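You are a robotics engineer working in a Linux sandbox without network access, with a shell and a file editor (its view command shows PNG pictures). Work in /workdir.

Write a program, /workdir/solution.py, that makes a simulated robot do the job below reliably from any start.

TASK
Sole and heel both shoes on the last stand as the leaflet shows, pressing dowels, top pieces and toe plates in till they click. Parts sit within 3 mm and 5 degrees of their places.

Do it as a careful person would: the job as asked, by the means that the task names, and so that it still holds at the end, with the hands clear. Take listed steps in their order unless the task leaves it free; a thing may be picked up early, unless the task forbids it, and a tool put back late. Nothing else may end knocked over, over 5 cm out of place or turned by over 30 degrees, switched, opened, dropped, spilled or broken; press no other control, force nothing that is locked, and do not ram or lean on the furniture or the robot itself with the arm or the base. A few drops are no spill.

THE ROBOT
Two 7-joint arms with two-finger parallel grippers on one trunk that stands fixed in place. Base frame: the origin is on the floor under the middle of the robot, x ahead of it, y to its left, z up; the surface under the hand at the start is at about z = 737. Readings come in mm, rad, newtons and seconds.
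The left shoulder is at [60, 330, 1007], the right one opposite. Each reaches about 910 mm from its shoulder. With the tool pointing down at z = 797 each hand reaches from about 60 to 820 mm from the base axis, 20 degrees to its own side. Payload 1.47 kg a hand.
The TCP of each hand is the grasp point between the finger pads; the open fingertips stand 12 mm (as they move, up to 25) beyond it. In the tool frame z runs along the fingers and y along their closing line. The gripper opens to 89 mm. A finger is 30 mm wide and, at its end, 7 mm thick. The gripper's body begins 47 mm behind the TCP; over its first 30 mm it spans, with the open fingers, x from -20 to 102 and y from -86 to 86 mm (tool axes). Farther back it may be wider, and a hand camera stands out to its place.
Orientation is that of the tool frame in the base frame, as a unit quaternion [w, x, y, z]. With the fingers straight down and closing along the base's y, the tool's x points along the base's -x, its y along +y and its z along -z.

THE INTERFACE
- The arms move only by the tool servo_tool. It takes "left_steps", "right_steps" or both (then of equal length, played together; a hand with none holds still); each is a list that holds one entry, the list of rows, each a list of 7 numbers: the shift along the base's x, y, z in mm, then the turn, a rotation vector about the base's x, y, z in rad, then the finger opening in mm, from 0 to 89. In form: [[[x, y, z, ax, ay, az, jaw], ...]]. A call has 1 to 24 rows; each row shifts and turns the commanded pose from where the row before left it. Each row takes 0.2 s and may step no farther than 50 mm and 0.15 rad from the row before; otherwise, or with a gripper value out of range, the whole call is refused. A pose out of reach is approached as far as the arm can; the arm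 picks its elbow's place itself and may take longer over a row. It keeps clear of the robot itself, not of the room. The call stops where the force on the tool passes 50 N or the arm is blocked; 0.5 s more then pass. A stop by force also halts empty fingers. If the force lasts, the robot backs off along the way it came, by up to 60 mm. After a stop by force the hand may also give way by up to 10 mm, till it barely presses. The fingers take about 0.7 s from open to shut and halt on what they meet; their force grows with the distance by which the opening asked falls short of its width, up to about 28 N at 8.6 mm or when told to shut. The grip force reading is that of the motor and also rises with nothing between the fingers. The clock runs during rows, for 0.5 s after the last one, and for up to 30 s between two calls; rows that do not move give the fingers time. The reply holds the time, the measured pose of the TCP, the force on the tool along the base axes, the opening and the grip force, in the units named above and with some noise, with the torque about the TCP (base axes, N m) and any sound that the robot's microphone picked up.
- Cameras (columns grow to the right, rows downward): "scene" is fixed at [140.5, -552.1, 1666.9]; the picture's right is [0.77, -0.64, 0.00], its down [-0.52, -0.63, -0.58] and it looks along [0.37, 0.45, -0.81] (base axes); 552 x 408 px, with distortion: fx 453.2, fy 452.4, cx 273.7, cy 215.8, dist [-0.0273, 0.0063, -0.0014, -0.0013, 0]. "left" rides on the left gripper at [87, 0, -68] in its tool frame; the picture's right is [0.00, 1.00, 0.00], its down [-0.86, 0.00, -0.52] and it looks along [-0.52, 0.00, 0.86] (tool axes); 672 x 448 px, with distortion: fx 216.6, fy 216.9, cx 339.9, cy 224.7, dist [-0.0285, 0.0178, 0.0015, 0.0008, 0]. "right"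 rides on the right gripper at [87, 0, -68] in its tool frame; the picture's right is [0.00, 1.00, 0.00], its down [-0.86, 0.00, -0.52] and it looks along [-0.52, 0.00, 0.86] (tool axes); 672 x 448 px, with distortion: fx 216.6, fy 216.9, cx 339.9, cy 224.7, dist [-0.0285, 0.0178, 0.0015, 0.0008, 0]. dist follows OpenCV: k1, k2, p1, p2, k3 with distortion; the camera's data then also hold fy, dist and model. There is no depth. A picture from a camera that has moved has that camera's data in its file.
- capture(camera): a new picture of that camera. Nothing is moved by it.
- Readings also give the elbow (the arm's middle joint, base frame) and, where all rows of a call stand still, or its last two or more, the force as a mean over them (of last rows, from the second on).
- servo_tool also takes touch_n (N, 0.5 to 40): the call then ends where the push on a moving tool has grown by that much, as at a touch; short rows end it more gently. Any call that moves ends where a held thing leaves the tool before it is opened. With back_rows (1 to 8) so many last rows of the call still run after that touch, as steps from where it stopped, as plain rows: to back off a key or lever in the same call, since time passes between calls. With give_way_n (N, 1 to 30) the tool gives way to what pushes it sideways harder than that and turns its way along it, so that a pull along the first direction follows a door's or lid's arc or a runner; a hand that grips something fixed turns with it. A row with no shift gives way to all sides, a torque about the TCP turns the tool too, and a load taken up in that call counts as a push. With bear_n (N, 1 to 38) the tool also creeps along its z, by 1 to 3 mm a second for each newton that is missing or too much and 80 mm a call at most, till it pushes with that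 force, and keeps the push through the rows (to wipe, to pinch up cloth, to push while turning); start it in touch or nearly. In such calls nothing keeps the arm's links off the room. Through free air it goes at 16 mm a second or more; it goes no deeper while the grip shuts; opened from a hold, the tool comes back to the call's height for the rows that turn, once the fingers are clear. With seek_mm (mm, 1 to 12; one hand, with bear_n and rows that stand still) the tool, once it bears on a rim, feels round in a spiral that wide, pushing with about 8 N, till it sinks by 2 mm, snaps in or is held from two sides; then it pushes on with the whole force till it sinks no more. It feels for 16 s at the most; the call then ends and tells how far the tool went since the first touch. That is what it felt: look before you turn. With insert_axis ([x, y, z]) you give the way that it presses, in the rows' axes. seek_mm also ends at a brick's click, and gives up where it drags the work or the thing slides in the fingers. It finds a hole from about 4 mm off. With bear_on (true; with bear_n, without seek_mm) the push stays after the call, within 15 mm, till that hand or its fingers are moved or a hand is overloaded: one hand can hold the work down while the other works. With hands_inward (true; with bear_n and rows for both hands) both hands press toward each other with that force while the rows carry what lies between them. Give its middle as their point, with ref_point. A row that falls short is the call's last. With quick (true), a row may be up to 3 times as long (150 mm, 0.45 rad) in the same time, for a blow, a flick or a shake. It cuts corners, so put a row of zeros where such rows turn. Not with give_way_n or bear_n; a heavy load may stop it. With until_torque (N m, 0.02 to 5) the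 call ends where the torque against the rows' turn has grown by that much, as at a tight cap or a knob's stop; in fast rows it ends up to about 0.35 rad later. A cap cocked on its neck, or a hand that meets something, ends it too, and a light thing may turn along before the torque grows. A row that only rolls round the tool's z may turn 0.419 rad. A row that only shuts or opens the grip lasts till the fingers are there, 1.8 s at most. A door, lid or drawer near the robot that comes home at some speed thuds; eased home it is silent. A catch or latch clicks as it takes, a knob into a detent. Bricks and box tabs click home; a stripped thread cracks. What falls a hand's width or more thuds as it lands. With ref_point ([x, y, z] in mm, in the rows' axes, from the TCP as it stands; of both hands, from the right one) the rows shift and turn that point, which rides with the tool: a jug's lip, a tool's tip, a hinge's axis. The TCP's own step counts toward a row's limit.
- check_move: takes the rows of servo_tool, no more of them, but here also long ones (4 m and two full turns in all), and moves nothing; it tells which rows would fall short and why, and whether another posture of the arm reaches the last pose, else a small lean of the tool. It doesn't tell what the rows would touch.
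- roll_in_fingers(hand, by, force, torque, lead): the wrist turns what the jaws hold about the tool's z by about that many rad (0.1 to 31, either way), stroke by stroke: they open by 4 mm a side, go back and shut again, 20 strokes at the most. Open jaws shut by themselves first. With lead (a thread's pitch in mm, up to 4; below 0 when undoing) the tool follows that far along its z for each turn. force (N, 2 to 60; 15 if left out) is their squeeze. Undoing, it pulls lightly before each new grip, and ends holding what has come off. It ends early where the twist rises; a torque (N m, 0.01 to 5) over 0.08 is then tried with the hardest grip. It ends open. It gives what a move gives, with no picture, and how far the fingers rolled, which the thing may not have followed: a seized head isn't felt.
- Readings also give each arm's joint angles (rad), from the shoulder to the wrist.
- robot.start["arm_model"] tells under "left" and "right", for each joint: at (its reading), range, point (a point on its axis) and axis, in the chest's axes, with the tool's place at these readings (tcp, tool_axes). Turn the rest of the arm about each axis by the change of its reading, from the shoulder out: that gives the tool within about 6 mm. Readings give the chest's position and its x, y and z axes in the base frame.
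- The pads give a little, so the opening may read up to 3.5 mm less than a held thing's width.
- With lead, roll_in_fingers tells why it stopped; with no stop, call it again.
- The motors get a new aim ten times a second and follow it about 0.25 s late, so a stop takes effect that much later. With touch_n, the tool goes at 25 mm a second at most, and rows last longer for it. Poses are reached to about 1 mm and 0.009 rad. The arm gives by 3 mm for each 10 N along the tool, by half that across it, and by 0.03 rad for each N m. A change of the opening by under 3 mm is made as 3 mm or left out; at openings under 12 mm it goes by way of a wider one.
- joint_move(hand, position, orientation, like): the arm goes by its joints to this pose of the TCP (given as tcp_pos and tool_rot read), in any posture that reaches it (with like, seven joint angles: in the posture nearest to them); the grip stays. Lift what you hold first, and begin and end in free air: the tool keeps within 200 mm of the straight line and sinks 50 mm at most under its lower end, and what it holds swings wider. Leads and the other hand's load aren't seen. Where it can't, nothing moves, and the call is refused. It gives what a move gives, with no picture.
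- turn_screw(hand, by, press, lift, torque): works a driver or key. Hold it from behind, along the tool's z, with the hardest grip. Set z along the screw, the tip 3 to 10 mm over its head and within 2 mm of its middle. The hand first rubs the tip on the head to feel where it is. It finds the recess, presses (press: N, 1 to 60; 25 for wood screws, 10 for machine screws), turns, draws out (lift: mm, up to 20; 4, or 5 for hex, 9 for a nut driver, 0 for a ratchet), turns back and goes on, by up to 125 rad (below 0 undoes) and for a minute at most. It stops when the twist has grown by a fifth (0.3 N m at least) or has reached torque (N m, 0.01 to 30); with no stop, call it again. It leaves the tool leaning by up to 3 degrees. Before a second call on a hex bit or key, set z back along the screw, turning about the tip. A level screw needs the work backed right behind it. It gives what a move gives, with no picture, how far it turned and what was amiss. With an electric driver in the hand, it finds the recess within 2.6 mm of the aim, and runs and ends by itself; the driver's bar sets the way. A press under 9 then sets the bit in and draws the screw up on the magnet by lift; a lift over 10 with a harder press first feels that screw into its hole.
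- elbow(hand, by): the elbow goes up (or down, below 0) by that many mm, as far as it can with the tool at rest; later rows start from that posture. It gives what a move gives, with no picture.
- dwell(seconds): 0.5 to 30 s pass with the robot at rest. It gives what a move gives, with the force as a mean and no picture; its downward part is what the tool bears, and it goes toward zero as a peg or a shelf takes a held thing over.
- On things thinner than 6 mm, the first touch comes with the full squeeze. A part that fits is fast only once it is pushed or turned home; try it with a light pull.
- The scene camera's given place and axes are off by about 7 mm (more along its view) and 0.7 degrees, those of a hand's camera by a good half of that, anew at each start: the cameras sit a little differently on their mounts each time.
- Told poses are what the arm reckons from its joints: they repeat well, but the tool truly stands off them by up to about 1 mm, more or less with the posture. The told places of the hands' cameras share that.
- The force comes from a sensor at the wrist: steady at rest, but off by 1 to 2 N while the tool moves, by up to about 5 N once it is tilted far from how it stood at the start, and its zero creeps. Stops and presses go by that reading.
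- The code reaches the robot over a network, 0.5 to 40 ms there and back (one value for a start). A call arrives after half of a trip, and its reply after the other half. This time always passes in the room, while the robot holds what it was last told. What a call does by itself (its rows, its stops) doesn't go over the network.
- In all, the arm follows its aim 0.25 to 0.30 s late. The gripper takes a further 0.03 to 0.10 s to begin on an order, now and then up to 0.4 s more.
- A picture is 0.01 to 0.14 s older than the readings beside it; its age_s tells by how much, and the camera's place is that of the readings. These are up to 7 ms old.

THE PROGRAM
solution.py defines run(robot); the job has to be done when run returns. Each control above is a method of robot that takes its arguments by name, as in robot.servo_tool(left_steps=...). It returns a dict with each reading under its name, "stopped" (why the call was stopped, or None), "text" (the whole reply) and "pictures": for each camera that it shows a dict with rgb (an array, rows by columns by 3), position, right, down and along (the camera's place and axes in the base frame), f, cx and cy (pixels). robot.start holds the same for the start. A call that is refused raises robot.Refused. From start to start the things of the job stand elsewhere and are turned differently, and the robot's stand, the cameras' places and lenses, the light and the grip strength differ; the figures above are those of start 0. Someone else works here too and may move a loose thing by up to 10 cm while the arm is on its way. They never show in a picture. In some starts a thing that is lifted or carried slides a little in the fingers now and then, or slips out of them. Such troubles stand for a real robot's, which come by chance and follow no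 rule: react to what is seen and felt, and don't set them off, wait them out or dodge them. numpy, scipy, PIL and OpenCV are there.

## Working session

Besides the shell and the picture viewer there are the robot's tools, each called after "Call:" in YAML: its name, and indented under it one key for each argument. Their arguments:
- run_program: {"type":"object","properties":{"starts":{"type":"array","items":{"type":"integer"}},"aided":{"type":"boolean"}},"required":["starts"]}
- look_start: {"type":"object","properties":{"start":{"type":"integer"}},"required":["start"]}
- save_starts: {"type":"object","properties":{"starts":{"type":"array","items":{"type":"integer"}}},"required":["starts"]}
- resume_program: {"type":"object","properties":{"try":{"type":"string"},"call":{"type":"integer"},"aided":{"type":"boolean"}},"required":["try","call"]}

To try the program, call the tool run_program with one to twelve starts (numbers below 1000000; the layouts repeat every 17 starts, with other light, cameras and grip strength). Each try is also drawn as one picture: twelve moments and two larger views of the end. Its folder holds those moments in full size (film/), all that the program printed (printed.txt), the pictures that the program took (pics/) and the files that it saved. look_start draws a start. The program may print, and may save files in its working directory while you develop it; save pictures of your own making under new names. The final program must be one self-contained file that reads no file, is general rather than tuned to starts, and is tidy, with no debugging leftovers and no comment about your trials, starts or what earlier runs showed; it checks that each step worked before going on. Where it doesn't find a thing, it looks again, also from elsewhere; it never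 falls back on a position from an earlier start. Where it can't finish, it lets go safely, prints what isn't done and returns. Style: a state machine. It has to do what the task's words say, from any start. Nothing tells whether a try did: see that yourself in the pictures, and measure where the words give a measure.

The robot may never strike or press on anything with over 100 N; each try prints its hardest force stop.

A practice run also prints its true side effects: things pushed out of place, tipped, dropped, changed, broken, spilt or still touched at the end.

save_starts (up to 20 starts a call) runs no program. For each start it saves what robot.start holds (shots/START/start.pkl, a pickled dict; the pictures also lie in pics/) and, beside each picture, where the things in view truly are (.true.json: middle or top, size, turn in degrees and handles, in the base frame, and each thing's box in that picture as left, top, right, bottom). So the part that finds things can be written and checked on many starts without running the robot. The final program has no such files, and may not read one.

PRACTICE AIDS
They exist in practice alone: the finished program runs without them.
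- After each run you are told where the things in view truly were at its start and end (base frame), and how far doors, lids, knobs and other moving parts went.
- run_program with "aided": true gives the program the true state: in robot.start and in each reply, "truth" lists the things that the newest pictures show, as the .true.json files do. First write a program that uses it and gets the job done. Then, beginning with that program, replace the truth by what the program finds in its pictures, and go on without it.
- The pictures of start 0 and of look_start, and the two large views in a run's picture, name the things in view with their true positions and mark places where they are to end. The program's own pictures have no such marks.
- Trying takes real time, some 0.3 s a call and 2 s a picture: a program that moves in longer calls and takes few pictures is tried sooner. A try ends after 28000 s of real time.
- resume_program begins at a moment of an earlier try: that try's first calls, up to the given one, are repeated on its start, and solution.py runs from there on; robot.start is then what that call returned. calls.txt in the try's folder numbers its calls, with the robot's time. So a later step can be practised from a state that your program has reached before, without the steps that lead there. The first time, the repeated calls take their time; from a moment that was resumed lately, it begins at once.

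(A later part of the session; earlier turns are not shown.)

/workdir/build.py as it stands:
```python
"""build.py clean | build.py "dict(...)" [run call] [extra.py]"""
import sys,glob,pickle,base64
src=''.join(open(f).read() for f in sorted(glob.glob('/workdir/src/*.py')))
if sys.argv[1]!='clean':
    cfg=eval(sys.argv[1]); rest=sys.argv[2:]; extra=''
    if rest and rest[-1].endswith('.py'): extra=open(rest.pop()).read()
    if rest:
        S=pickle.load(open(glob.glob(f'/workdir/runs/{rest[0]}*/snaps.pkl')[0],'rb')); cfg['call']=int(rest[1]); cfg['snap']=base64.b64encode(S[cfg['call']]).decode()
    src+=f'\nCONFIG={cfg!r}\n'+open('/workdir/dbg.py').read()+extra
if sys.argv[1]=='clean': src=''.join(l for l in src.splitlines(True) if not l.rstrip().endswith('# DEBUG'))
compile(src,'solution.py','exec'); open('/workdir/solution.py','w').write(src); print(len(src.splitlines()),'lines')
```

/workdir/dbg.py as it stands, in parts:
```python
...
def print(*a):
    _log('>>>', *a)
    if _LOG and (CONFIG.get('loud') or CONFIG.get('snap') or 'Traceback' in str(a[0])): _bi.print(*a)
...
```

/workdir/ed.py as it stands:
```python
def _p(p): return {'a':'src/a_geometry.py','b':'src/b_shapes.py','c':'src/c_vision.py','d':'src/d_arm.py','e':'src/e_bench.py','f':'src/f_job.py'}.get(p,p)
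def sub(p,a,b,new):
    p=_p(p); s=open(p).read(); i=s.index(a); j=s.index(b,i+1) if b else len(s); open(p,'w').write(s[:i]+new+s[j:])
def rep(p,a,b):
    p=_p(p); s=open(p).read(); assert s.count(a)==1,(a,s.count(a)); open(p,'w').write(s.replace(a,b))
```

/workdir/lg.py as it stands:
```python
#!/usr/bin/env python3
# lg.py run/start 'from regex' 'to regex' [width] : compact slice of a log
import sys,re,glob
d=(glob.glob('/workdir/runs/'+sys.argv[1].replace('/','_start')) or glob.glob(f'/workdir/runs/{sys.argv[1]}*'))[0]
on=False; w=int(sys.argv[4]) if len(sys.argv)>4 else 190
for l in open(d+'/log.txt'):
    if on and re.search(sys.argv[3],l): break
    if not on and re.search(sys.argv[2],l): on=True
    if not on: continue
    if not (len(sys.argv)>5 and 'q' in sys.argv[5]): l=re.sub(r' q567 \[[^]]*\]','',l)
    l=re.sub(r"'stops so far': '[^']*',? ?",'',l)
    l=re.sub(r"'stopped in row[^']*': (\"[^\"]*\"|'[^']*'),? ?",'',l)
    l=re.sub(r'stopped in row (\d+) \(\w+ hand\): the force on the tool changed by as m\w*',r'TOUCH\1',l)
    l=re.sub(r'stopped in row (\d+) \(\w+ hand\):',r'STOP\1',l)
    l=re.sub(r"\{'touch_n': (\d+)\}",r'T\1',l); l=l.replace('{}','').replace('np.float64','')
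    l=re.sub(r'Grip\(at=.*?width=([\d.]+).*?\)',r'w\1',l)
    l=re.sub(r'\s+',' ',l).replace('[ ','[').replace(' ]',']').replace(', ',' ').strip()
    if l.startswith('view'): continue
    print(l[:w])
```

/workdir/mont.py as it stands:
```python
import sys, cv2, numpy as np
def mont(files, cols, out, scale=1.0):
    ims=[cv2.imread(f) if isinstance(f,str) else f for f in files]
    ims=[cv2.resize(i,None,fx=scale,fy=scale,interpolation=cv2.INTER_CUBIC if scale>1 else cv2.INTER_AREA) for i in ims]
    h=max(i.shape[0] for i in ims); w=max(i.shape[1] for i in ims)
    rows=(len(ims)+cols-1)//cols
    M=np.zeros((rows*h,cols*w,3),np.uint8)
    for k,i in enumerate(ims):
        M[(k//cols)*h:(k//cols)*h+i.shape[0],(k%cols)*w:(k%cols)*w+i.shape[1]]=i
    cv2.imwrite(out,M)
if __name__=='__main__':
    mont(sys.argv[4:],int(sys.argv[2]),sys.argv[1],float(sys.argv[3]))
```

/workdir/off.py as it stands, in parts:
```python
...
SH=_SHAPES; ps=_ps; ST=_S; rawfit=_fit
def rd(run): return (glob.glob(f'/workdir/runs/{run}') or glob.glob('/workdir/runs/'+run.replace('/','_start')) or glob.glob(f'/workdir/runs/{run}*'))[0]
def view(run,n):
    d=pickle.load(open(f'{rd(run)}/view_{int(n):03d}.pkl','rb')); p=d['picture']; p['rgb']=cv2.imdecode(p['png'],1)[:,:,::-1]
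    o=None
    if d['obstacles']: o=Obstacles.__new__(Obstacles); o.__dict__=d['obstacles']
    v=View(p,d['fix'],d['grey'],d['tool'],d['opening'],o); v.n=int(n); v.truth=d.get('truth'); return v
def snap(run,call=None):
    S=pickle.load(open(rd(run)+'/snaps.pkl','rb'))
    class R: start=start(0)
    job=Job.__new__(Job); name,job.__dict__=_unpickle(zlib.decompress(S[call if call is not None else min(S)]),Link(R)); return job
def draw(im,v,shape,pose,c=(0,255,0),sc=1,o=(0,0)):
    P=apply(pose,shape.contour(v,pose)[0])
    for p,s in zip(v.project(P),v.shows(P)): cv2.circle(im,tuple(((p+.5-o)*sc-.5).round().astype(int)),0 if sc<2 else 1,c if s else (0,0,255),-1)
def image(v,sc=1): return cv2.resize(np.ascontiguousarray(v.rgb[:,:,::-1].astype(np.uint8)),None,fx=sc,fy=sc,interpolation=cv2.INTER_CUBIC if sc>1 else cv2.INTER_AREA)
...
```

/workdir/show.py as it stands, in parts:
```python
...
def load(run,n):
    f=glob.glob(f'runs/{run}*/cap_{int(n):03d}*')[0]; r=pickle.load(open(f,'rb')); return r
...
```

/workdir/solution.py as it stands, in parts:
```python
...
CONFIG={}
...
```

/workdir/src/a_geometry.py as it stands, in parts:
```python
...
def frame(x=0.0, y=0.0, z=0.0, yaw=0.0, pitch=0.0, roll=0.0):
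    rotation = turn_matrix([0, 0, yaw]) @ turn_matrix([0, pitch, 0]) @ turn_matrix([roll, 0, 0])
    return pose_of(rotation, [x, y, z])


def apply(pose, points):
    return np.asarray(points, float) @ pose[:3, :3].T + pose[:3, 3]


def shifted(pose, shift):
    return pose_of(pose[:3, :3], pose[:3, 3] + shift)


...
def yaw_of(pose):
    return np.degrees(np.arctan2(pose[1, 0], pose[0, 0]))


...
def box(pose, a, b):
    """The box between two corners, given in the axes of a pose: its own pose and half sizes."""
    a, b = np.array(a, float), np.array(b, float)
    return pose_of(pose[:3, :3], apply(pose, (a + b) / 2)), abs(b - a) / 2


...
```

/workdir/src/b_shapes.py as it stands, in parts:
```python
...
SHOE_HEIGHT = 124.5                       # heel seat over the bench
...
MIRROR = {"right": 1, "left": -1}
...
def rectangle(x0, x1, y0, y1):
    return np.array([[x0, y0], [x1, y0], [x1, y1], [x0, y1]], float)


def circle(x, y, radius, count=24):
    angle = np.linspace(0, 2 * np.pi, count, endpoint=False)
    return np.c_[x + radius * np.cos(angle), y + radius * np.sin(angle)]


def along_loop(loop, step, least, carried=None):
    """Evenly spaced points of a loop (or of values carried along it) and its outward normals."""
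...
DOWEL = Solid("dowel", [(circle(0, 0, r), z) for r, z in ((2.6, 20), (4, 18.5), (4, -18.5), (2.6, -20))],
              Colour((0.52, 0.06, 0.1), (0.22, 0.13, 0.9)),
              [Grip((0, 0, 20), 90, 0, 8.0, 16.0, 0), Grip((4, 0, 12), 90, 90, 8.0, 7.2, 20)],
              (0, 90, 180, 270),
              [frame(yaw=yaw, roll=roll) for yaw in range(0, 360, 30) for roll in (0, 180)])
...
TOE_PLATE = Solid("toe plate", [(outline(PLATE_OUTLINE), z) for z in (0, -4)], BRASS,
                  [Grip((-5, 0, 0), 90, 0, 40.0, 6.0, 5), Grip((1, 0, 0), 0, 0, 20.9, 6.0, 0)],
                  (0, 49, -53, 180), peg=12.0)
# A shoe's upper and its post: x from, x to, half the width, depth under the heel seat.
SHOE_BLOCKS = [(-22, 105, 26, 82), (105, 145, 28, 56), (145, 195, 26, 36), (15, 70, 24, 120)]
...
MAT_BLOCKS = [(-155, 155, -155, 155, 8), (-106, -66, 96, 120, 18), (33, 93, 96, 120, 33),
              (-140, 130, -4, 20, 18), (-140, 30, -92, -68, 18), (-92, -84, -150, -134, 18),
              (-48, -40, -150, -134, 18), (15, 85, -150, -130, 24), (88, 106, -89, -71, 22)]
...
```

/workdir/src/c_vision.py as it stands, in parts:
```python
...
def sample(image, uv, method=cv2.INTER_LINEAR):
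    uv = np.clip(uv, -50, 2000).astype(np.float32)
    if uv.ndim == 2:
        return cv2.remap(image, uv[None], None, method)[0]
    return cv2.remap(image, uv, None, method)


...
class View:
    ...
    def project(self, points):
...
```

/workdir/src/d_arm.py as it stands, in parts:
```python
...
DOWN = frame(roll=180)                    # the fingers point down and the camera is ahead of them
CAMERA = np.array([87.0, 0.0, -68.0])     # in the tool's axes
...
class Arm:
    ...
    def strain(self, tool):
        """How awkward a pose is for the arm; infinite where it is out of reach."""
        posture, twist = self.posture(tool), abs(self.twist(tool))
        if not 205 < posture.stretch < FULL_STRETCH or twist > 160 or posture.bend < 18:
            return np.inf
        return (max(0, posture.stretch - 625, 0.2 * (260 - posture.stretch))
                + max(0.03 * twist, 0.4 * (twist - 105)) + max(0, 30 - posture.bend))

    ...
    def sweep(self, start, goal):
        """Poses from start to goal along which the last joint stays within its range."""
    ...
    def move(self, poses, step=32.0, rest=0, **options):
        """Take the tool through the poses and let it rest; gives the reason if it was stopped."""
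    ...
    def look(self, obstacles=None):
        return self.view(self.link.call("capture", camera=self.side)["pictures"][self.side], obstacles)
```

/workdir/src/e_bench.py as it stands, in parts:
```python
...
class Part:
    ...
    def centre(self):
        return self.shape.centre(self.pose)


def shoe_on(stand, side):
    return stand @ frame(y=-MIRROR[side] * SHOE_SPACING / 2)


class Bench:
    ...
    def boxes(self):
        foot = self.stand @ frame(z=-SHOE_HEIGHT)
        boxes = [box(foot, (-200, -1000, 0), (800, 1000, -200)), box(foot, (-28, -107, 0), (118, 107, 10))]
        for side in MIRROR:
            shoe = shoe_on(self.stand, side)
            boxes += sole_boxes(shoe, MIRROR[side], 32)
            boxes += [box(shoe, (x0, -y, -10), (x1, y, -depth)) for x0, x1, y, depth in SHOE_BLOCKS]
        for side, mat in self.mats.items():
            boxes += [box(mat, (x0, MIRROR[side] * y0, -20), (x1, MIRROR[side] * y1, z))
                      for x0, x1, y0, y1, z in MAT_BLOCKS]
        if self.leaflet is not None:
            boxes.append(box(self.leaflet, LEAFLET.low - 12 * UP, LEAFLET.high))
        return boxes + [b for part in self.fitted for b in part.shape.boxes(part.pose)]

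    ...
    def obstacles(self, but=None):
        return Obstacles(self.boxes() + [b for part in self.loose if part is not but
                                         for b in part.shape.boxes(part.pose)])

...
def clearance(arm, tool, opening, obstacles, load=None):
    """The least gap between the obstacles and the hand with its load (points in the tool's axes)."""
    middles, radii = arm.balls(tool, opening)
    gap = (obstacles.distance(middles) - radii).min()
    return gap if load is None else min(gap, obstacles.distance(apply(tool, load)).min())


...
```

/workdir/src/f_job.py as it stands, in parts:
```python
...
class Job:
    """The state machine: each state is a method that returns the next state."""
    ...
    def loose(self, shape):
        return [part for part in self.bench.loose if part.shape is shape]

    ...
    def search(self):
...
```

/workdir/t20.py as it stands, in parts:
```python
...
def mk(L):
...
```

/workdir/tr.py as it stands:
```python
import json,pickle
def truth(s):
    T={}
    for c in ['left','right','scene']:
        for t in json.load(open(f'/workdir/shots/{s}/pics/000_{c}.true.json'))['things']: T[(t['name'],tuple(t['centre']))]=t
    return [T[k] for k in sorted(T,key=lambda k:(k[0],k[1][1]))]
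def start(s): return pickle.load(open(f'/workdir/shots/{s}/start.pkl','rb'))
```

View /workdir/v/a.png

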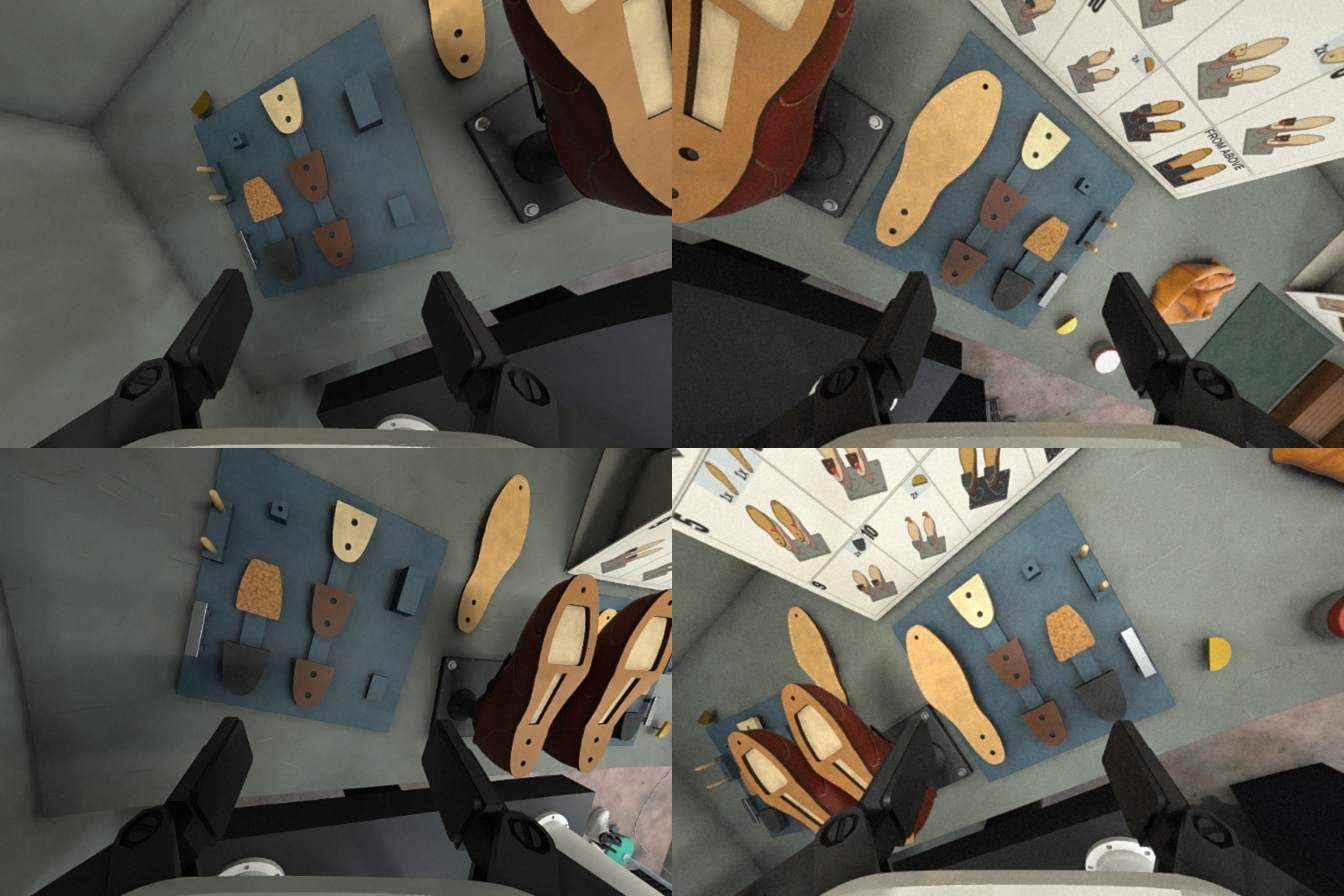

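```bash
cd /workdir && cat > t33.py <<'EOF'
from off import *
CONFIG['old']=1
ims=[]
for run,n in (('028/16',7),('028/12',7),('028/10',7),('028/9',8),('028/13',94),('028/4',8)):
    S=pickle.load(open(rd(run)+'/snaps.pkl','rb')); b=snap(run,[c for c in sorted(S) if c>50][0]).bench; v=view(run,n)
    x,y=np.mgrid[600:-200:-2,800:0:-2]
    P=apply(b.stand,np.dstack([x,y,0*x-SHOE_HEIGHT])); im=sample(v.rgb,v.project(P))
    g=np.log(im.mean(2)+5); g=np.clip(128+500*(g-cv2.GaussianBlur(g,(0,0),25)),0,255).astype(np.uint8); im=cv2.cvtColor(g,cv2.COLOR_GRAY2BGR)
    for X in (-110,490): im[(600-X)//2,::12]=(0,0,255)
    im[::12,(800-640)//2]=(0,0,255)
    ims.append(cv2.dilate(im,None)*0+im)
mont(ims,3,'v/a.png')
EOF
python3 t33.py
```

```text
(no output)
```

View /workdir/v/a.png

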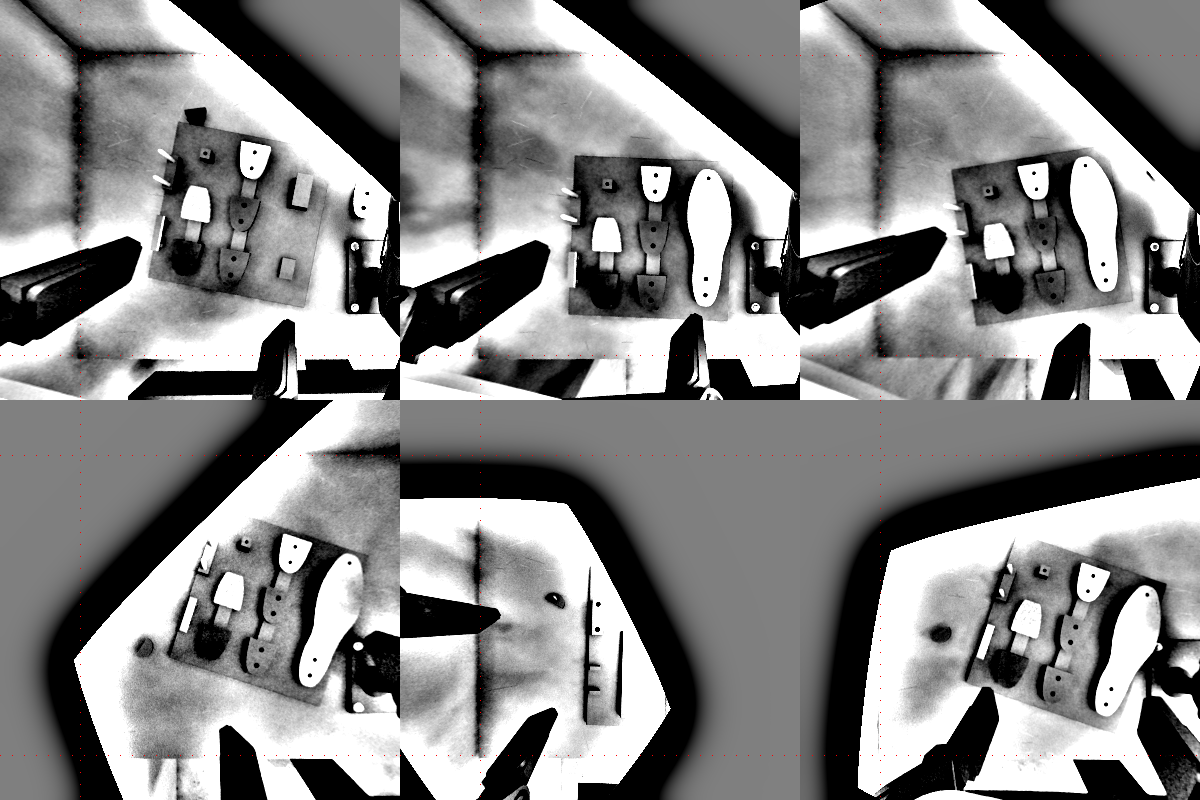

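```bash
cd /workdir && ./lg.py 028/4 '== align \[6\]' 'Setback' 210 | grep -v '^== '; echo ......; ./lg.py 028/4 'HOLD l 141' '== search' 200 | grep -v '^== '
```

```text
fit shoes v[39] q0.95 s0.59 [400.66 32.03 853.73] yaw 1.6 tilt 0.1 d [-0.11 0.2 -0.05] [-0.06 0.07 0.03]
#180 t352 l 5 [-0.35 -0.11 -13.55] j0 T6 -> [401.4 32.9 905.7] F [0.7 -0.9 0.0] o 7.5 g 28.1
#181 t353 l 3 [-0.44 -0.36 -0.26] j0 T6 -> [401.5 32.9 904.8] F [0.6 -0.5 0.0] o 7.5 g 27.6
#182 t354 l 3 [-0.5 -0.36 0.28] j0 T6 -> [400.6 31.9 905.1] F [0.4 -0.4 0.4] o 7.5 g 27.9
#183 t357 l 8 [0. 0. -7.5] j0 T4 -> [400.9 32.1 900.5] F [0.7 -0.6 0.6] o 7.5 g 27.4 TOUCH8
#184 t358 l 7 [-0.24 0.2 -13.73] j0 T8 -> [401.4 31.6 900.3] F [1.5 -1.2 1.1] o 7.5 g 27.9 TOUCH4
#185 t360 l 7 [-0.74 0.7 -13.53] j0 T8 -> [401.2 31.8 899.6] F [1.4 -0.7 1.1] o 7.5 g 28.2 TOUCH5
>>> seek 9.8
#186 t377 l 3 [0. 0. 0.] j0 {'bear_n': 10 'seek_mm': 5} -> [405.4 30.4 895.3] F [-5.5 -0.8 8.8] o 7.5 g 28.0 {'the left tool went since the first touch': [3.7 -1.1 -4.2] }
#187 t379 l 10 [0. 0. 0.] j0 {'bear_n': 1 'give_way_n': 1} -> [404.3 30.3 895.8] F [-0.7 0.0 -0.5] o 7.5 g 28.1
>>> short dowel 6.0
#188 t381 l 4 [0. 0. 0.] j21 -> [405.3 30.4 895.8] F [0.3 -0.4 0.2] o 21.1 g 0.0
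#189 t383 l 5 [0. 0. 32.6] j21 -> [405.0 30.0 929.0] F [0.8 0.0 0.3] o 21.8 g 0.0
#190 t384 l 5 [-4.28 2.09 -9.81] j0 -> [400.7 32.4 918.7] F [0.8 -0.3 0.1] o 0.0 g 20.1
#191 t387 l 10 [0.02 -0.25 -19.6] j0 T4 -> [400.9 32.5 898.9] F [0.9 -0.1 0.2] o 0.0 g 20.5
>>> before -6.3
#192 t388 l 3 [0. 0. 14.] j0 -> [400.9 32.3 913.0] F [0.9 -0.7 0.0] o 0.0 g 20.0
......
>>> HOLD l 141 8 (0 180 32)
#282 t612 l 19 [8.87 -334.7 -59.32] j21 -> [378.2 -5.3 958.7] F [1.0 -0.1 -0.2] o 20.7 g 0.0 {'hardest press of base trunk or arm so far': '36 N' }
fit dowel v[74] q0.91 s1.00 [412.82 25.64 857.64] yaw 31.7 tilt 90.1 d [-0.15 1.71 0.05] [0.06 0.03 -0.3]
#284 t614 l 7 [52.38 11.36 -57.33] j21 -> [430.8 5.7 901.6] F [1.0 -0.4 -0.1] o 20.7 g 0.0 {'hardest press of base trunk or arm so far': '36 N' }
fit dowel v[74 75] q0.86 s1.00 [412.94 24.59 858.79] yaw 34.7 tilt 89.8 d [0.12 -1.05 1.15] [-0.49 0.2 0.08]
#286 t616 l 6 [-7.49 7.92 -16.8] j21 T5 -> [422.7 13.7 885.0] F [1.0 -0.2 0.3] o 20.7 g 0.0 {'hardest press of base trunk or arm so far': '36 N' }
#287 t617 l 3 [0.31 0.03 -0.17] j21 T5 -> [422.9 13.6 885.0] F [0.9 0.0 0.6] o 20.7 g 0.1 {'hardest press of base trunk or arm so far': '36 N' }
#288 t619 l 5 [0. 0. 0.] j0 -> [422.9 13.6 885.0] F [0.8 -0.1 0.1] o 7.5 g 27.9 {'hardest press of base trunk or arm so far': '36 N' }
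#289 t620 l 4 [-0.32 -0.16 30.29] j0 -> [422.9 14.1 915.0] F [1.3 -0.4 -0.2] o 7.5 g 27.4 {'hardest press of base trunk or arm so far': '36 N' }
#290 t626 l 23 [-44.5 4.03 -10.63] j0 -> [379.0 18.1 903.5] F [1.9 -1.0 -0.9] o 7.5 g 27.6 {'hardest press of base trunk or arm so far': '36 N' }
fit shoes v[76] q0.88 s0.89 [401.14 31.6 855.32] yaw 1.7 tilt 0.3 d [0.39 -0.13 1.17] [-0.06 0.28 0.09]
#292 t627 l 4 [0.14 -0.29 -11.18] j0 T6 -> [379.2 17.9 893.1] F [2.2 -0.9 -0.6] o 7.5 g 27.9 {'hardest press of base trunk or arm so far': '36 N' }
#293 t629 l 8 [0. 0. -7.5] j0 T4 -> [379.2 18.3 887.1] F [1.0 -0.6 2.8] o 7.5 g 28.1 {'hardest press of base trunk or arm so far': '36 N' }
#294 t631 l 6 [0. 0. -11.] j0 T8 -> [378.8 17.5 883.0] F [2.7 -2.0 -5.4] o 7.5 g 28.1 TOUCH5 {'hardest press of base trunk or arm so far': '36 N' }
>>> short dowel 5.8
#295 t633 l 4 [0. 0. 0.] j21 -> [379.4 17.5 883.4] F [2.1 -1.2 -0.7] o 20.7 g 0.2 {'hardest press of base trunk or arm so far': '36 N' }
#296 t634 l 4 [0. 0. 23.2] j21 -> [378.8 18.2 907.9] F [1.8 -1.0 -0.6] o 20.7 g 0.1 {'hardest press of base trunk or arm so far': '36 N' }
#297 t636 l 5 [-5.37 -3.75 -19.13] j0 -> [373.9 14.2 889.0] F [1.5 -1.2 -0.5] o 0.0 g 23.1 {'hardest press of base trunk or arm so far': '36 N' }
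#298 t638 l 11 [-0.38 0.2 -20.18] j0 T4 -> [373.6 14.5 879.8] F [1.7 -0.7 0.1] o 0.0 g 22.4 TOUCH8 {'hardest press of base trunk or arm so far': '36 N' }
>>> before 5.0
#299 t640 l 10 [0. 0. 0.] j0 {'bear_n': 14 'give_way_n': 1} -> [373.2 14.3 879.3] F [2.3 -2.0 12.7] o 0.0 g 22.2 {'hardest press of base trunk or arm so far': '36 N' }
#300 t643 l 10 [0. 0. 0.] j0 {'bear_n': 26 'give_way_n': 1} -> [372.3 13.4 878.7] F [2.2 -2.0 24.8] o 0.0 g 23.0 {'hardest press of base trunk or arm so far': '36 N' }
#301 t646 l 10 [0. 0. 0.] j0 {'bear_n': 38 'give_way_n': 1} -> [370.1 12.1 877.1] F [0.4 -1.2 38.3] o 0.0 g 22.1 {'hardest press of base trunk or arm so far': '36 N' }
#302 t647 l 4 [0.2 -0.6 -1.85] j0 -> [370.0 12.0 877.0] F [0.5 -0.8 40.3] o 0.0 g 22.4 {'hardest press of base trunk or arm so far': '36 N' }
#303 t648 l 5 [0.25 -0.4 -2.35] j0 -> [369.9 11.9 876.9] F [-2.8 2.7 48.3] o 0.0 g 22.7 {'hardest press of base trunk or arm so far': '36 N' }
#304 t650 l 4 [-1.4 1.35 0.15] j0 -> [369.8 12.0 876.9] F [0.8 -0.8 46.4] o 0.0 g 22.7 {'hardest press of base trunk or arm so far': '36 N' }
#305 t651 l 3 [0.4 -0.4 -0.8] j0 -> [369.8 12.0 876.9] F [0.8 -0.8 46.5] o 0.0 g 23.4 {'hardest press of base trunk or arm so far': '36 N' }
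>>> pressed 0 48 2.1
#306 t652 l 2 [0. 0. 42.8] j0 -> [368.0 20.2 896.7] F [1.7 -1.0 -0.6] o 0.0 g 22.6 {'hardest press of base trunk or arm so far': '36 N' }
#307 t654 l 5 [5.43 -5.75 0.07] j21 -> [373.1 13.3 896.9] F [1.4 -1.1 -0.4] o 20.7 g 0.1 {'hardest press of base trunk or arm so far': '36 N' }
#308 t655 l 5 [0. 0. -8.] j0 -> [373.5 13.3 888.5] F [1.6 -1.2 -0.5] o 0.0 g 23.0 {'hardest press of base trunk or arm so far': '36 N' }
#309 t657 l 10 [-0.06 0.92 -19.78] j0 T4 -> [372.8 14.0 879.5] F [1.5 -0.9 0.3] o 0.0 g 22.7 TOUCH7 {'hardest press of base trunk or arm so far': '36 N' }
>>> before 4.7
#310 t660 l 10 [0. 0. 0.] j0 {'bear_n': 14 'give_way_n': 1} -> [365.0 7.9 864.4] F [-2.0 -2.9 8.1] o 0.0 g 23.0 {'hardest press of base trunk or arm so far': '36 N' }
#311 t662 l 10 [0. 0. 0.] j0 {'bear_n': 26 'give_way_n': 1} -> [358.5 7.0 818.1] F [2.0 -1.4 -0.7] o 0.0 g 21.9 {'hardest press of base trunk or arm so far': '36 N' }
#312 t665 l 10 [0. 0. 0.] j0 {'bear_n': 38 'give_way_n': 1} -> [358.1 6.6 758.6] F [1.6 -1.3 -0.6] o 0.0 g 22.5 {'hardest press of base trunk or arm so far': '36 N' }
#313 t670 l 24 [0.8 -0.65 -21.3] j0 -> [357.4 5.9 754.8] F [0.5 -1.3 2.1] o 0.0 g 23.1 STOP23 the force on the tool passed its limit {'hardest press of base trunk or arm so far': '36 N' }
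>>> pressed 0 42 -120.0
#314 t671 l 2 [0. 0. 39.2] j0 -> [358.3 6.3 793.7] F [2.3 -1.5 -0.4] o 0.0 g 23.0 {'hardest press of base trunk or arm so far': '36 N' }
>>> Setback: the dowel does not go home
```

```bash
cd /workdir && python3 - <<'EOF'
import re,glob
n=0
for d in sorted(glob.glob('/workdir/runs/0[12][0-9]_*')):
    try: L=open(d+'/log.txt').read().split('\n')
    except: continue
    out=[];st=''
    for i,l in enumerate(L):
        if l.startswith('== insert'): st=l; n+= 'dowel' in l
        if l.startswith('>>> seek') and 'dowel' in st:
            m=re.search(r"first touch': \[([^\]]*)\]",L[i+1]); t=[int(re.search(r' t(\d+)',x)[1]) for x in (L[i-1],L[i+1])]
            F=re.search(r'F \[([^\]]*)\]',L[i+1])[1]
            sh=[x for x in L[i:i+5] if 'short' in x]
            out.append(f"{st[11]}{L[i+1].split()[2]} {l[9:]} {t[1]-t[0]}s [{m[1] if m else ''}] F[{F}] {sh[0].split()[-1] if sh else ''}".replace(', ',' '))
    if out: print(d[14:],' | '.join(out))
print(n)
EOF
```

```text
013_start0 6l 9.5 18s [2.4 -1.9 -6.9] F[-8.3 9.2 11.5] 3.0 | 7l 8.2 17s [0.9 0.6 -6.0] F[-1.3 0.4 6.7] 2.2
013_start2 4r 9.2 17s [-0.6 0.0 -5.7] F[-2.6 -3.7 8.5] 3.7
013_start6 5r 8.1 18s [-1.1 0.7 -5.6] F[4.5 -0.6 5.1] 2.9
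020_start0 6l 9.5 12s [0.9 2.4 -5.2] F[-0.1 -1.6 -0.8] 4.1 | 7l 8.6 17s [-1.7 0.1 -5.8] F[-2.2 -1.8 8.2] 2.8
020_start1 4r 9.0 17s [1.8 2.2 -6.3] F[-10.3 2.7 8.3] 2.9
020_start5 5r 8.7 17s [-3.7 0.2 -5.9] F[-0.2 0.4 7.2] 2.6 | 6l 9.7 17s [2.0 -0.5 -4.5] F[-0.9 -1.9 8.3] 6.7 | 7l 9.3 17s [2.2 0.7 -5.9] F[-0.7 -1.1 7.9] 3.4
020_start6 5r 9.9 17s [2.8 0.1 -6.1] F[1.6 1.5 5.1] 3.8
020_start7 6l 8.8 18s [-2.3 0.9 -5.9] F[-0.2 1.9 8.4] 3.0
028_start11 4l 9.4 17s [-0.5 1.3 -6.1] F[0.2 0.5 8.0] 3.3
028_start12 4r 9.0 9s [-3.1 -0.2 -4.4] F[1.8 -1.3 0.1] 4.6 | 5r 9.1 17s [0.4 0.6 -6.3] F[1.4 -3.7 8.9] 2.6
028_start13 6l 9.4 17s [1.1 -0.5 -6.7] F[-4.3 1.7 9.7] 3.1
028_start14 4r 8.7 17s [2.0 1.5 -6.8] F[-9.7 -9.4 10.6] 2.2 | 7l 9.1 17s [-3.9 0.9 -4.5] F[0.3 -0.9 7.4] 5.6
028_start15 5r 8.6 17s [-0.4 -1.6 -5.6] F[4.4 -3.4 7.1] 2.8
028_start4 6l 9.8 17s [3.7 -1.1 -4.2] F[-5.5 -0.8 8.8] 6.0 | 6l 9.4 17s [1.5 -0.3 -6.3] F[-4.0 6.7 10.5] 3.1
028_start9 5r 9.2 17s [-2.8 -0.5 -5.8] F[6.3 5.8 4.6] 3.5
91
```

```bash
cd /workdir && ./lg.py 028/11 '== grasp \[4\]' '== insert' 170 | grep -v '^== ' | grep 'STOP\|locate\|plan'; echo ....; ./lg.py 028/11 '== plan \[7\]' 'HOLD r 173' 170 | grep -v '^== '
```

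```text
#130 t253 r 23 [-100.81 374.23 101.35] j0 -> [350.0 -138.0 911.7] F [0.0 0.2 -0.1] o 0.0 g 22.7 STOP20 the held thing left the tool; the comm {'heard': 'thud' }
>>> Setback: STOP20 the held thing left the tool; the commanded pose is now the measured one
locate dowel v[33 34] 1.2s [324.82 -159.61 740.53] yaw -92.1 tilt 90.0
plan right cost 69 w8.0 (False 180 0) pick [484.11 -463.77 792.93] yaw -29.9 tilt 180.0 put [337.52 -87.42 902.12] yaw 26.8 tilt 180.0
#146 t288 r 23 [-145.94 376.31 100.82] j0 -> [425.2 -313.2 864.1] F [0.0 0.6 -0.3] o 0.0 g 23.1 STOP9 the held thing left the tool; the comma
>>> Setback: STOP9 the held thing left the tool; the commanded pose is now the measured one
locate dowel v[37 38] 2.3s [438.89 -345.03 763.91] yaw 0.6 tilt 0.1
plan left cost 80 w8.0 (False 0 0) pick [672.45 354.59 793.93] yaw -1.9 tilt 180.0 put [337.52 -87.42 902.12] yaw -63.2 tilt 180.0
....
>>> Setback: there is no way to take the dowel
#229 t474 l 17 [29. 294.2 101.34] j0 -> [369.4 330.8 1025.5] F [-0.5 0.0 0.5] o 0.0 g 23.1
#230 t478 r 17 [-35.4 79.54 -215.22] j89 -> [334.9 -250.3 810.0] F [0.3 0.3 0.1] o 88.9 g 0.1
#232 t480 r 7 [4.88 63.22 12.14] j89 -> [338.9 -186.4 822.5] F [0.1 -0.1 0.2] o 88.9 g 0.0
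locate dowel v[48 49] 0.3s [324.34 -159.26 742.16] yaw -92.0 tilt 90.0
#234 t486 r 22 [31.1 -143.6 203.04] j89 -> [370.4 -330.5 1025.8] F [0.0 0.3 -0.7] o 88.9 g 0.0
plan left cost 184 w8.0 (False 180 32) pick [309.63 -157.46 768.15] yaw 179.7 tilt 147.9 put [388.53 52.45 887.8] yaw -123.2 tilt 122.0
>>> HOLD l 184 8 (0 180 32)
#235 t492 l 24 [-41.6 -424.02 0.] j21 -> [327.9 -94.9 1024.6] F [-0.4 0.2 0.2] o 20.6 g 0.0
#236 t495 l 14 [-11.34 -115.64 -183.98] j21 -> [316.2 -210.0 840.4] F [-0.4 0.1 0.3] o 20.6 g 0.1
fit dowel v[50] q0.86 s1.00 [328.69 -157.46 738.29] yaw 77.0 tilt 89.5 d [4.35 1.8 -3.87] [0.08 0.54 0.21]
#238 t498 l 15 [-13.01 55.46 -57.92] j21 -> [303.3 -154.6 782.8] F [-0.2 -0.4 0.1] o 20.6 g 0.0
fit dowel v[50 51] q0.80 s1.00 [324.48 -159.27 740.12] yaw 108.7 tilt 90.9 d [-4.21 -1.81 1.83] [0.35 -1.45 -0.68]
#240 t500 l 6 [6.12 -2.97 -16.79] j21 T5 -> [308.1 -157.7 774.1] F [-1.1 0.5 1.9] o 20.6 g 0.0 TOUCH5
#241 t502 l 5 [0. 0. 0.] j0 -> [309.4 -157.8 773.7] F [-0.9 -0.2 0.3] o 0.0 g 22.6
>>> Setback: the grip has missed
#242 t504 l 4 [0. 0. 0.] j21 -> [309.5 -157.6 774.1] F [-0.9 -0.2 0.0] o 20.6 g 0.0
#243 t505 l 4 [0. 0. 23.2] j21 -> [309.1 -157.8 796.7] F [-0.4 -0.1 0.3] o 20.6 g 0.1
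#244 t510 l 24 [32.79 262.66 228.84] j21 -> [341.5 105.6 1025.5] F [-0.8 -0.4 0.1] o 20.6 g 0.0
#245 t515 l 19 [28.11 225.14 0.] j21 -> [369.9 330.1 1025.8] F [-0.2 -0.2 0.4] o 20.6 g 0.0
#246 t519 r 19 [-33.53 100.81 -189.43] j89 -> [335.7 -229.8 836.7] F [1.0 0.6 -0.4] o 88.9 g 0.0
#248 t521 r 7 [1.35 48.59 21.55] j89 -> [337.9 -181.1 858.2] F [-0.1 0.4 0.0] o 88.9 g 0.1
locate dowel v[52 53] 0.6s [324.53 -159.49 742.8] yaw 88.1 tilt 90.0
plan right cost 174 w8.0 (False 180 32) pick [310.13 -148.15 766.44] yaw -167.3 tilt 140.4 put [385.98 7.46 887.8] yaw 116.8 tilt 122.0
>>> HOLD r 174 8 (0 180 32)
#250 t528 r 22 [-62.37 108.88 -60.74] j21 -> [275.7 -72.4 797.6] F [0.7 0.4 -0.2] o 21.3 g 0.1
fit dowel v[54] q0.86 s1.00 [322.42 -158.09 741.39] yaw 86.2 tilt 89.5 d [-2.1 1.4 -1.41] [0.03 0.46 -0.92]
#252 t530 r 7 [21.98 -66.11 -16.02] j21 -> [296.9 -138.5 781.2] F [0.9 0.5 -0.2] o 21.3 g 0.1
fit dowel v[54 55] q0.81 s1.00 [323.4 -158.68 741.08] yaw 85.4 tilt 89.1 d [0.98 -0.59 -0.31] [-0.17 0.48 0.21]
#254 t532 r 7 [12.32 -8.61 -16.43] j21 T5 -> [301.6 -140.7 776.3] F [0.7 -0.3 0.5] o 21.3 g 0.1 TOUCH4
#255 t533 r 5 [0. 0. 0.] j0 -> [301.2 -140.9 776.3] F [0.9 0.6 -0.5] o 0.0 g 22.1
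>>> Setback: the grip has missed
#256 t535 r 4 [0. 0. 0.] j21 -> [301.2 -140.9 776.3] F [1.1 0.8 -0.3] o 21.3 g 0.1
#257 t536 r 4 [0. 0. 23.2] j21 -> [301.3 -141.5 799.1] F [1.0 0.8 -0.7] o 21.3 g 0.1
#258 t542 r 19 [32.17 -38.34 59.14] j89 -> [334.0 -179.7 858.8] F [-0.2 0.3 -0.3] o 88.9 g 0.1
#260 t544 r 8 [-0.13 -48.38 -22.66] j89 -> [334.0 -227.8 835.7] F [0.5 0.0 0.0] o 88.9 g 0.1
locate dowel v[56 57] 0.5s [324.42 -159.6 742.53] yaw 88.4 tilt 90.0
plan right cost 173 w8.0 (False 180 32) pick [309.97 -147.57 765.79] yaw -165.9 tilt 139.3 put [385.98 7.46 887.8] yaw 116.8 tilt 122.0
```

```bash
cd /workdir && cat > t34.py <<'EOF'
from off import *
CONFIG['old']=1
run='028/11'
b=snap(run,228).bench; ims=[]
print([(p.shape.name,p.centre.round()) for p in b.loose if p.shape is DOWEL],b.level)
for n in (49,37,38,55):
    v=view(run,n); im=image(v)
    for side,mat in b.mats.items():
        for x0,x1,y0,y1,z in MAT_BLOCKS:
            P=apply(mat,np.c_[along_loop(rectangle(x0,x1,y0,y1),5,4)[0]*[1,MIRROR[side]],np.full(len(along_loop(rectangle(x0,x1,y0,y1),5,4)[0]),z)])
            for p in v.project(P): cv2.circle(im,tuple(p.round().astype(int).clip(-9,999)),0,(0,255,255),-1)
    for k,ns,pose in pickle.load(open(rd(run)+'/fits.pkl','rb')):
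        if v.n in ns: draw(im,v,SH[k],pose)
    ims.append(im)
mont(ims,2,'v/a.png')
EOF
python3 t34.py
```

```text
>>> [('dowel', array([ 325., -160.,  741.]))] 735.5379452148574
```

View /workdir/v/a.png

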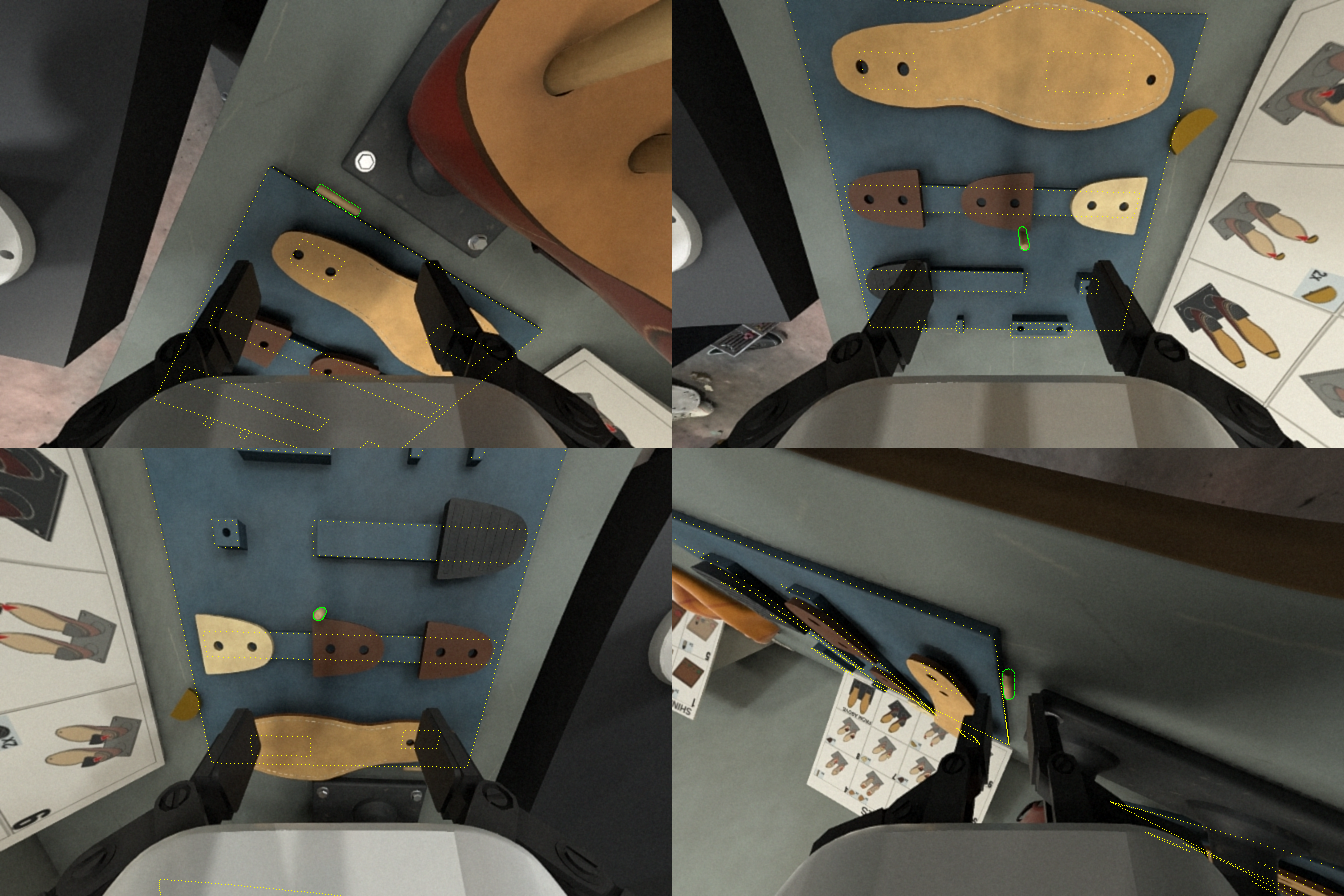

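```bash
cd /workdir && grep -h 'locate toe' runs/028_start16/log.txt | tail -1; grep -h 'fit toe' runs/028_start12/log.txt | awk '{print $7,$8,$9,$10,$11,$12,$13}' | sed -n '1p;9,10p'; cat > e1.py <<'EOF'
from ed import *
rep('e','''        boxes = [box(foot, (-200, -1000, 0), (800, 1000, -200)), box(foot, (-28, -107, 0), (118, 107, 10))]
''','''        boxes = [box(foot, *corners) for corners in ROOM_BLOCKS]
''')
rep('b','''# A shoe's upper and its post''','''# The stand is bolted down in a corner: its plate, the bench and two walls, from the stand's foot.
ROOM_BLOCKS = [((-28, -107, 0), (118, 107, 10)), ((-200, -1000, 0), (800, 1000, -200)),
               ((-600, 642, -200), (800, 1000, 1000)), ((494, -1000, -200), (800, 1000, 1000))]
# A shoe's upper and its post''')
EOF
python3 e1.py; cat > t35.py <<'EOF'
from t20 import *
CONFIG['old']=1
LEFT={0:(600,501,0,34),1:(490,287,8,7),2:(670,55,0,97),3:(622,142,0,6),4:(518,483,0,-149),5:(522,87,10,-27),6:(578,624,0,-24),7:(493,521,0,90),8:(558,601,0,-16),9:(615,544,0,-128),10:(766,191,0,-47),11:(453,427,0,-114),12:(506,400,0,-179),13:(536,495,0,155),14:(780,85,0,130),15:(645,543,0,172),16:(690,330,0,20)}
def late(L):
    """the job when only the toe plates are left"""
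    job=mk(L); b=job.bench; run=f'028/{L}' if L>7 or L==4 else f'020/{L}'; S=pickle.load(open(rd(run)+'/snaps.pkl','rb'))
    o=snap(run,[c for c in sorted(S) if c>50][0]).bench; b.leaflet=o.leaflet
    b.fitted=[Part(s.shape,shoe_on(b.stand,s.side)@s.place) for s in job.steps[:18]]; job.steps=job.steps[18:]
    t=[t for t in truth(L)+truth(L+17) if 'toe' in t['name']][0]; x,y,z,yaw=LEFT[L]
    b.loose=[Part(TOE_PLATE,frame(*t['centre'][:2],b.level+(10.6 if t['tilt']>20 else 24 if L==8 else 16),t['yaw'],49 if t['tilt']>20 else 0)),Part(TOE_PLATE,frame(x,y,b.level+z+16,yaw))]
    return job
if __name__=='__main__':
  for L,i in ((6,0),(10,1),(14,1)):
    job=late(L); p=job.bench.loose[i]; ob=job.bench.obstacles(p)
    for arm in job.arms.values():
        rows=[]
        for lean in range(0,81,10):
            r=''
            for az in range(-100,101,10):
                ok=[]
                for tw in range(0,360,30):
                    tool=frame(*p.centre,az,-lean)@DOWN@frame(yaw=tw)@frame(z=-19)
                    if arm.strain(tool)<np.inf and clearance(arm,tool,40,ob)>0: ok.append(tw)
                r+=' '+('.' if not ok else 'A' if 0 in ok or 180 in ok else 'o')
            rows.append(f'{lean:3d}'+r)
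        if any(c in r for r in rows for c in 'Ao'): print(L,arm.side,'yaw',round(yaw_of(p.pose)),'(az -100..100)'); print('\n'+'\n'.join(r for r in rows if 'A' in r or 'o' in r))
EOF
python3 t35.py
```

```text
  locate toe plate v[87, 88] 0.4s [710.41 314.25 756.08] yaw -173.5 tilt 0.0
[ 471.31 -635.24 754.07] yaw -30.4 tilt
[505.41 390.46 747.66] yaw -179.1 tilt 0.9
s1.00 [509.39 392.74 756.63] yaw -179.7 tilt
>>> 10 left yaw -47 (az -100..100)
>>> 
 30 . A . . . . . . . . . . . . . . . . . . .
>>> 14 left yaw 130 (az -100..100)
>>> 
 40 . . A . . . . . . . . . . . . . . . . . .
```

```bash
cd /workdir && ls; ls runs | head -30; ls v | head -50
```

```text
ba.py
build.py
c1.py
crop.py
cz.py
dbg.py
e1.py
ed.py
ex1.py
ex2.py
ex3.py
geo.py
lg.py
lib0.py
m0.py
m1.py
m1b.py
m2.py
m3.py
mont.py
off.py
parts.pkl
pics
runs
shoe11.pkl
shoe6.pkl
shots
show.py
sm.py
solution.py
src
src_v1
src_v2
stands.pkl
start0
t1.py
t10.py
t11.py
t12.py
t13.py
t14.py
t15.py
t16.py
t17.py
t18.py
t19.py
t2.py
t20.py
t21.py
t22.py
t23.py
t3.py
t30.py
t31.py
t32.py
t33.py
t34.py
t35.py
t4.py
t5.py
t6.py
t7.py
t8.py
t9.py
tr.py
v
x1.py
x2.py
x3.py
x4.py
x5.py
x6.py
z.py
002_start0
003_start0
004_start0
006_start0
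007_start0
008_start0
009_start1
009_start10
009_start16
009_start2
009_start3
009_start5
009_start6
009_start8
010_start0
010_start1
010_start2
010_start3
011_start1
012_start0
013_start0
013_start1
013_start2
013_start3
013_start6
014_start0
015_start0
016_start0
017_start0
018_start0
a.png
b.png
c.png
```

```bash
cd /workdir && cat > x7.py <<'EOF'
def _run(robot):
    job=Job(robot); l,r=job.arms['left'],job.arms['right']
    g=frame(430,-110,960)@DOWN
    eye=np.array([430,190,1080.]); 
    t=frame(yaw=-90,pitch=-75)@DOWN; t=shifted(t,eye-apply(t,CAMERA)+[0,40,0])
    l.move(l.sweep(l.tool,frame(400,330,1050)@DOWN)); l.move(l.sweep(l.tool,t),rest=2)
    for yaw,jaw in ((0,0),(90,0),(90,34),(-90,53)):
        r.jaw=jaw; r.move(r.sweep(r.tool,g@frame(yaw=yaw)),rest=4); l.look(); print(r.tool.tolist())
EOF
python3 build.py "dict(loud=1)" x7.py
```

```text
1858 lines
```

Call:
run_program:
  starts: [10]
  aided: true

```text
start 10: the program ran to its end; ended at 33 s after 13 calls; force stops 0; side effects: none; picture: runs/029_start10/film.png
truly, at the start (base frame, mm): steel shank middle [585.0, -346.0, 768.0], turned 6.0 degrees; cork filler middle [646.0, -276.0, 768.0], turned 6.0 degrees; leather sole middle [625.0, -90.0, 776.0], turned 6.0 degrees; dark heel lift middle [534.0, -200.0, 769.0], turned 6.0 degrees; pale heel lift middle [733.0, -180.0, 769.0], turned 6.0 degrees; dark heel lift middle [634.0, -190.0, 769.0], turned 6.0 degrees; steel shank middle [531.0, 525.0, 768.0], turned 14.0 degrees; cork filler middle [612.0, 480.0, 768.0], turned 14.0 degrees; leather sole middle [656.0, 298.0, 776.0], turned 14.0 degrees; dark heel lift middle [533.0, 371.0, 769.0], turned 14.0 degrees; pale heel lift middle [727.0, 420.0, 769.0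], turned 14.0 degrees; dark heel lift middle [630.0, 395.0, 769.0], turned 14.0 degrees; heel dowel middle [677.0, -335.0, 777.0], turned 6.0 degrees; heel dowel middle [722.0, -330.0, 777.0], turned 6.0 degrees; rubber top piece middle [543.0, -288.0, 771.0], turned 6.0 degrees; toe plate middle [633.0, -398.0, 756.0], turned -17.0 degrees
truly, at the end (base frame, mm): steel shank middle [585.0, -346.0, 768.0], turned 6.0 degrees; cork filler middle [646.0, -276.0, 768.0], turned 6.0 degrees; leather sole middle [625.0, -90.0, 776.0], turned 6.0 degrees; dark heel lift middle [534.0, -200.0, 769.0], turned 6.0 degrees; pale heel lift middle [733.0, -180.0, 769.0], turned 6.0 degrees; dark heel lift middle [634.0, -190.0, 769.0], turned 6.0 degrees; steel shank middle [531.0, 525.0, 768.0], turned 14.0 degrees; cork filler middle [612.0, 480.0, 768.0], turned 14.0 degrees; leather sole middle [656.0, 298.0, 776.0], turned 14.0 degrees; dark heel lift middle [533.0, 371.0, 769.0], turned 14.0 degrees; pale heel lift middle [727.0, 420.0, 769.0], turned 14.0 degrees; dark heel lift middle [630.0, 395.0, 769.0], turned 14.0 degrees; heel dowel middle [677.0, -335.0, 777.0], turned 6.0 degrees; heel dowel middle [722.0, -330.0, 777.0], turned 6.0 degrees; rubber top piece middle [543.0, -288.0, 771.0], turned 6.0 degrees; toe plate middle [633.0, -398.0, 756.0], turned -17.0 degrees
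[[0.9999900000899993, -0.001991982072161351, -0.004003963964324322, 429.7], [-0.002007981928162647, -0.9999900000899993, -0.0039959640363236735, -109.7], [-0.0039959640363236735, 0.004003963964324322, -0.9999840001439988, 959.0], [0.0, 0.0, 0.0, 1.0]]
[[-0.002831835391440419, -0.9999949985245646, -0.0014084154825673573, 430.0], [-0.9999869961638683, 0.002825833620918116, 0.004245252349443085, -108.7], [-0.004241251169094883, 0.0014204190236119655, -0.9999899970491294, 958.9], [0.0, 0.0, 0.0, 1.0]]
[[-0.002831835391440419, -0.9999949985245646, -0.0014084154825673573, 430.0], [-0.9999869961638683, 0.002825833620918116, 0.004245252349443085, -108.7], [-0.004241251169094883, 0.0014204190236119655, -0.9999899970491294, 958.9], [0.0, 0.0, 0.0, 1.0]]
[[0.002828842995212577, 0.9999959988076447, -4.00119235532178e-06, 429.9], [0.9999919976152895, -0.002828842995212577, -0.0028288429952125736, -108.5], [-0.0028288429952125736, 4.00119235532178e-06, -0.9999959988076448, 957.8], [0.0, 0.0, 0.0, 1.0]]
calls 13 pics 4 real 19
```

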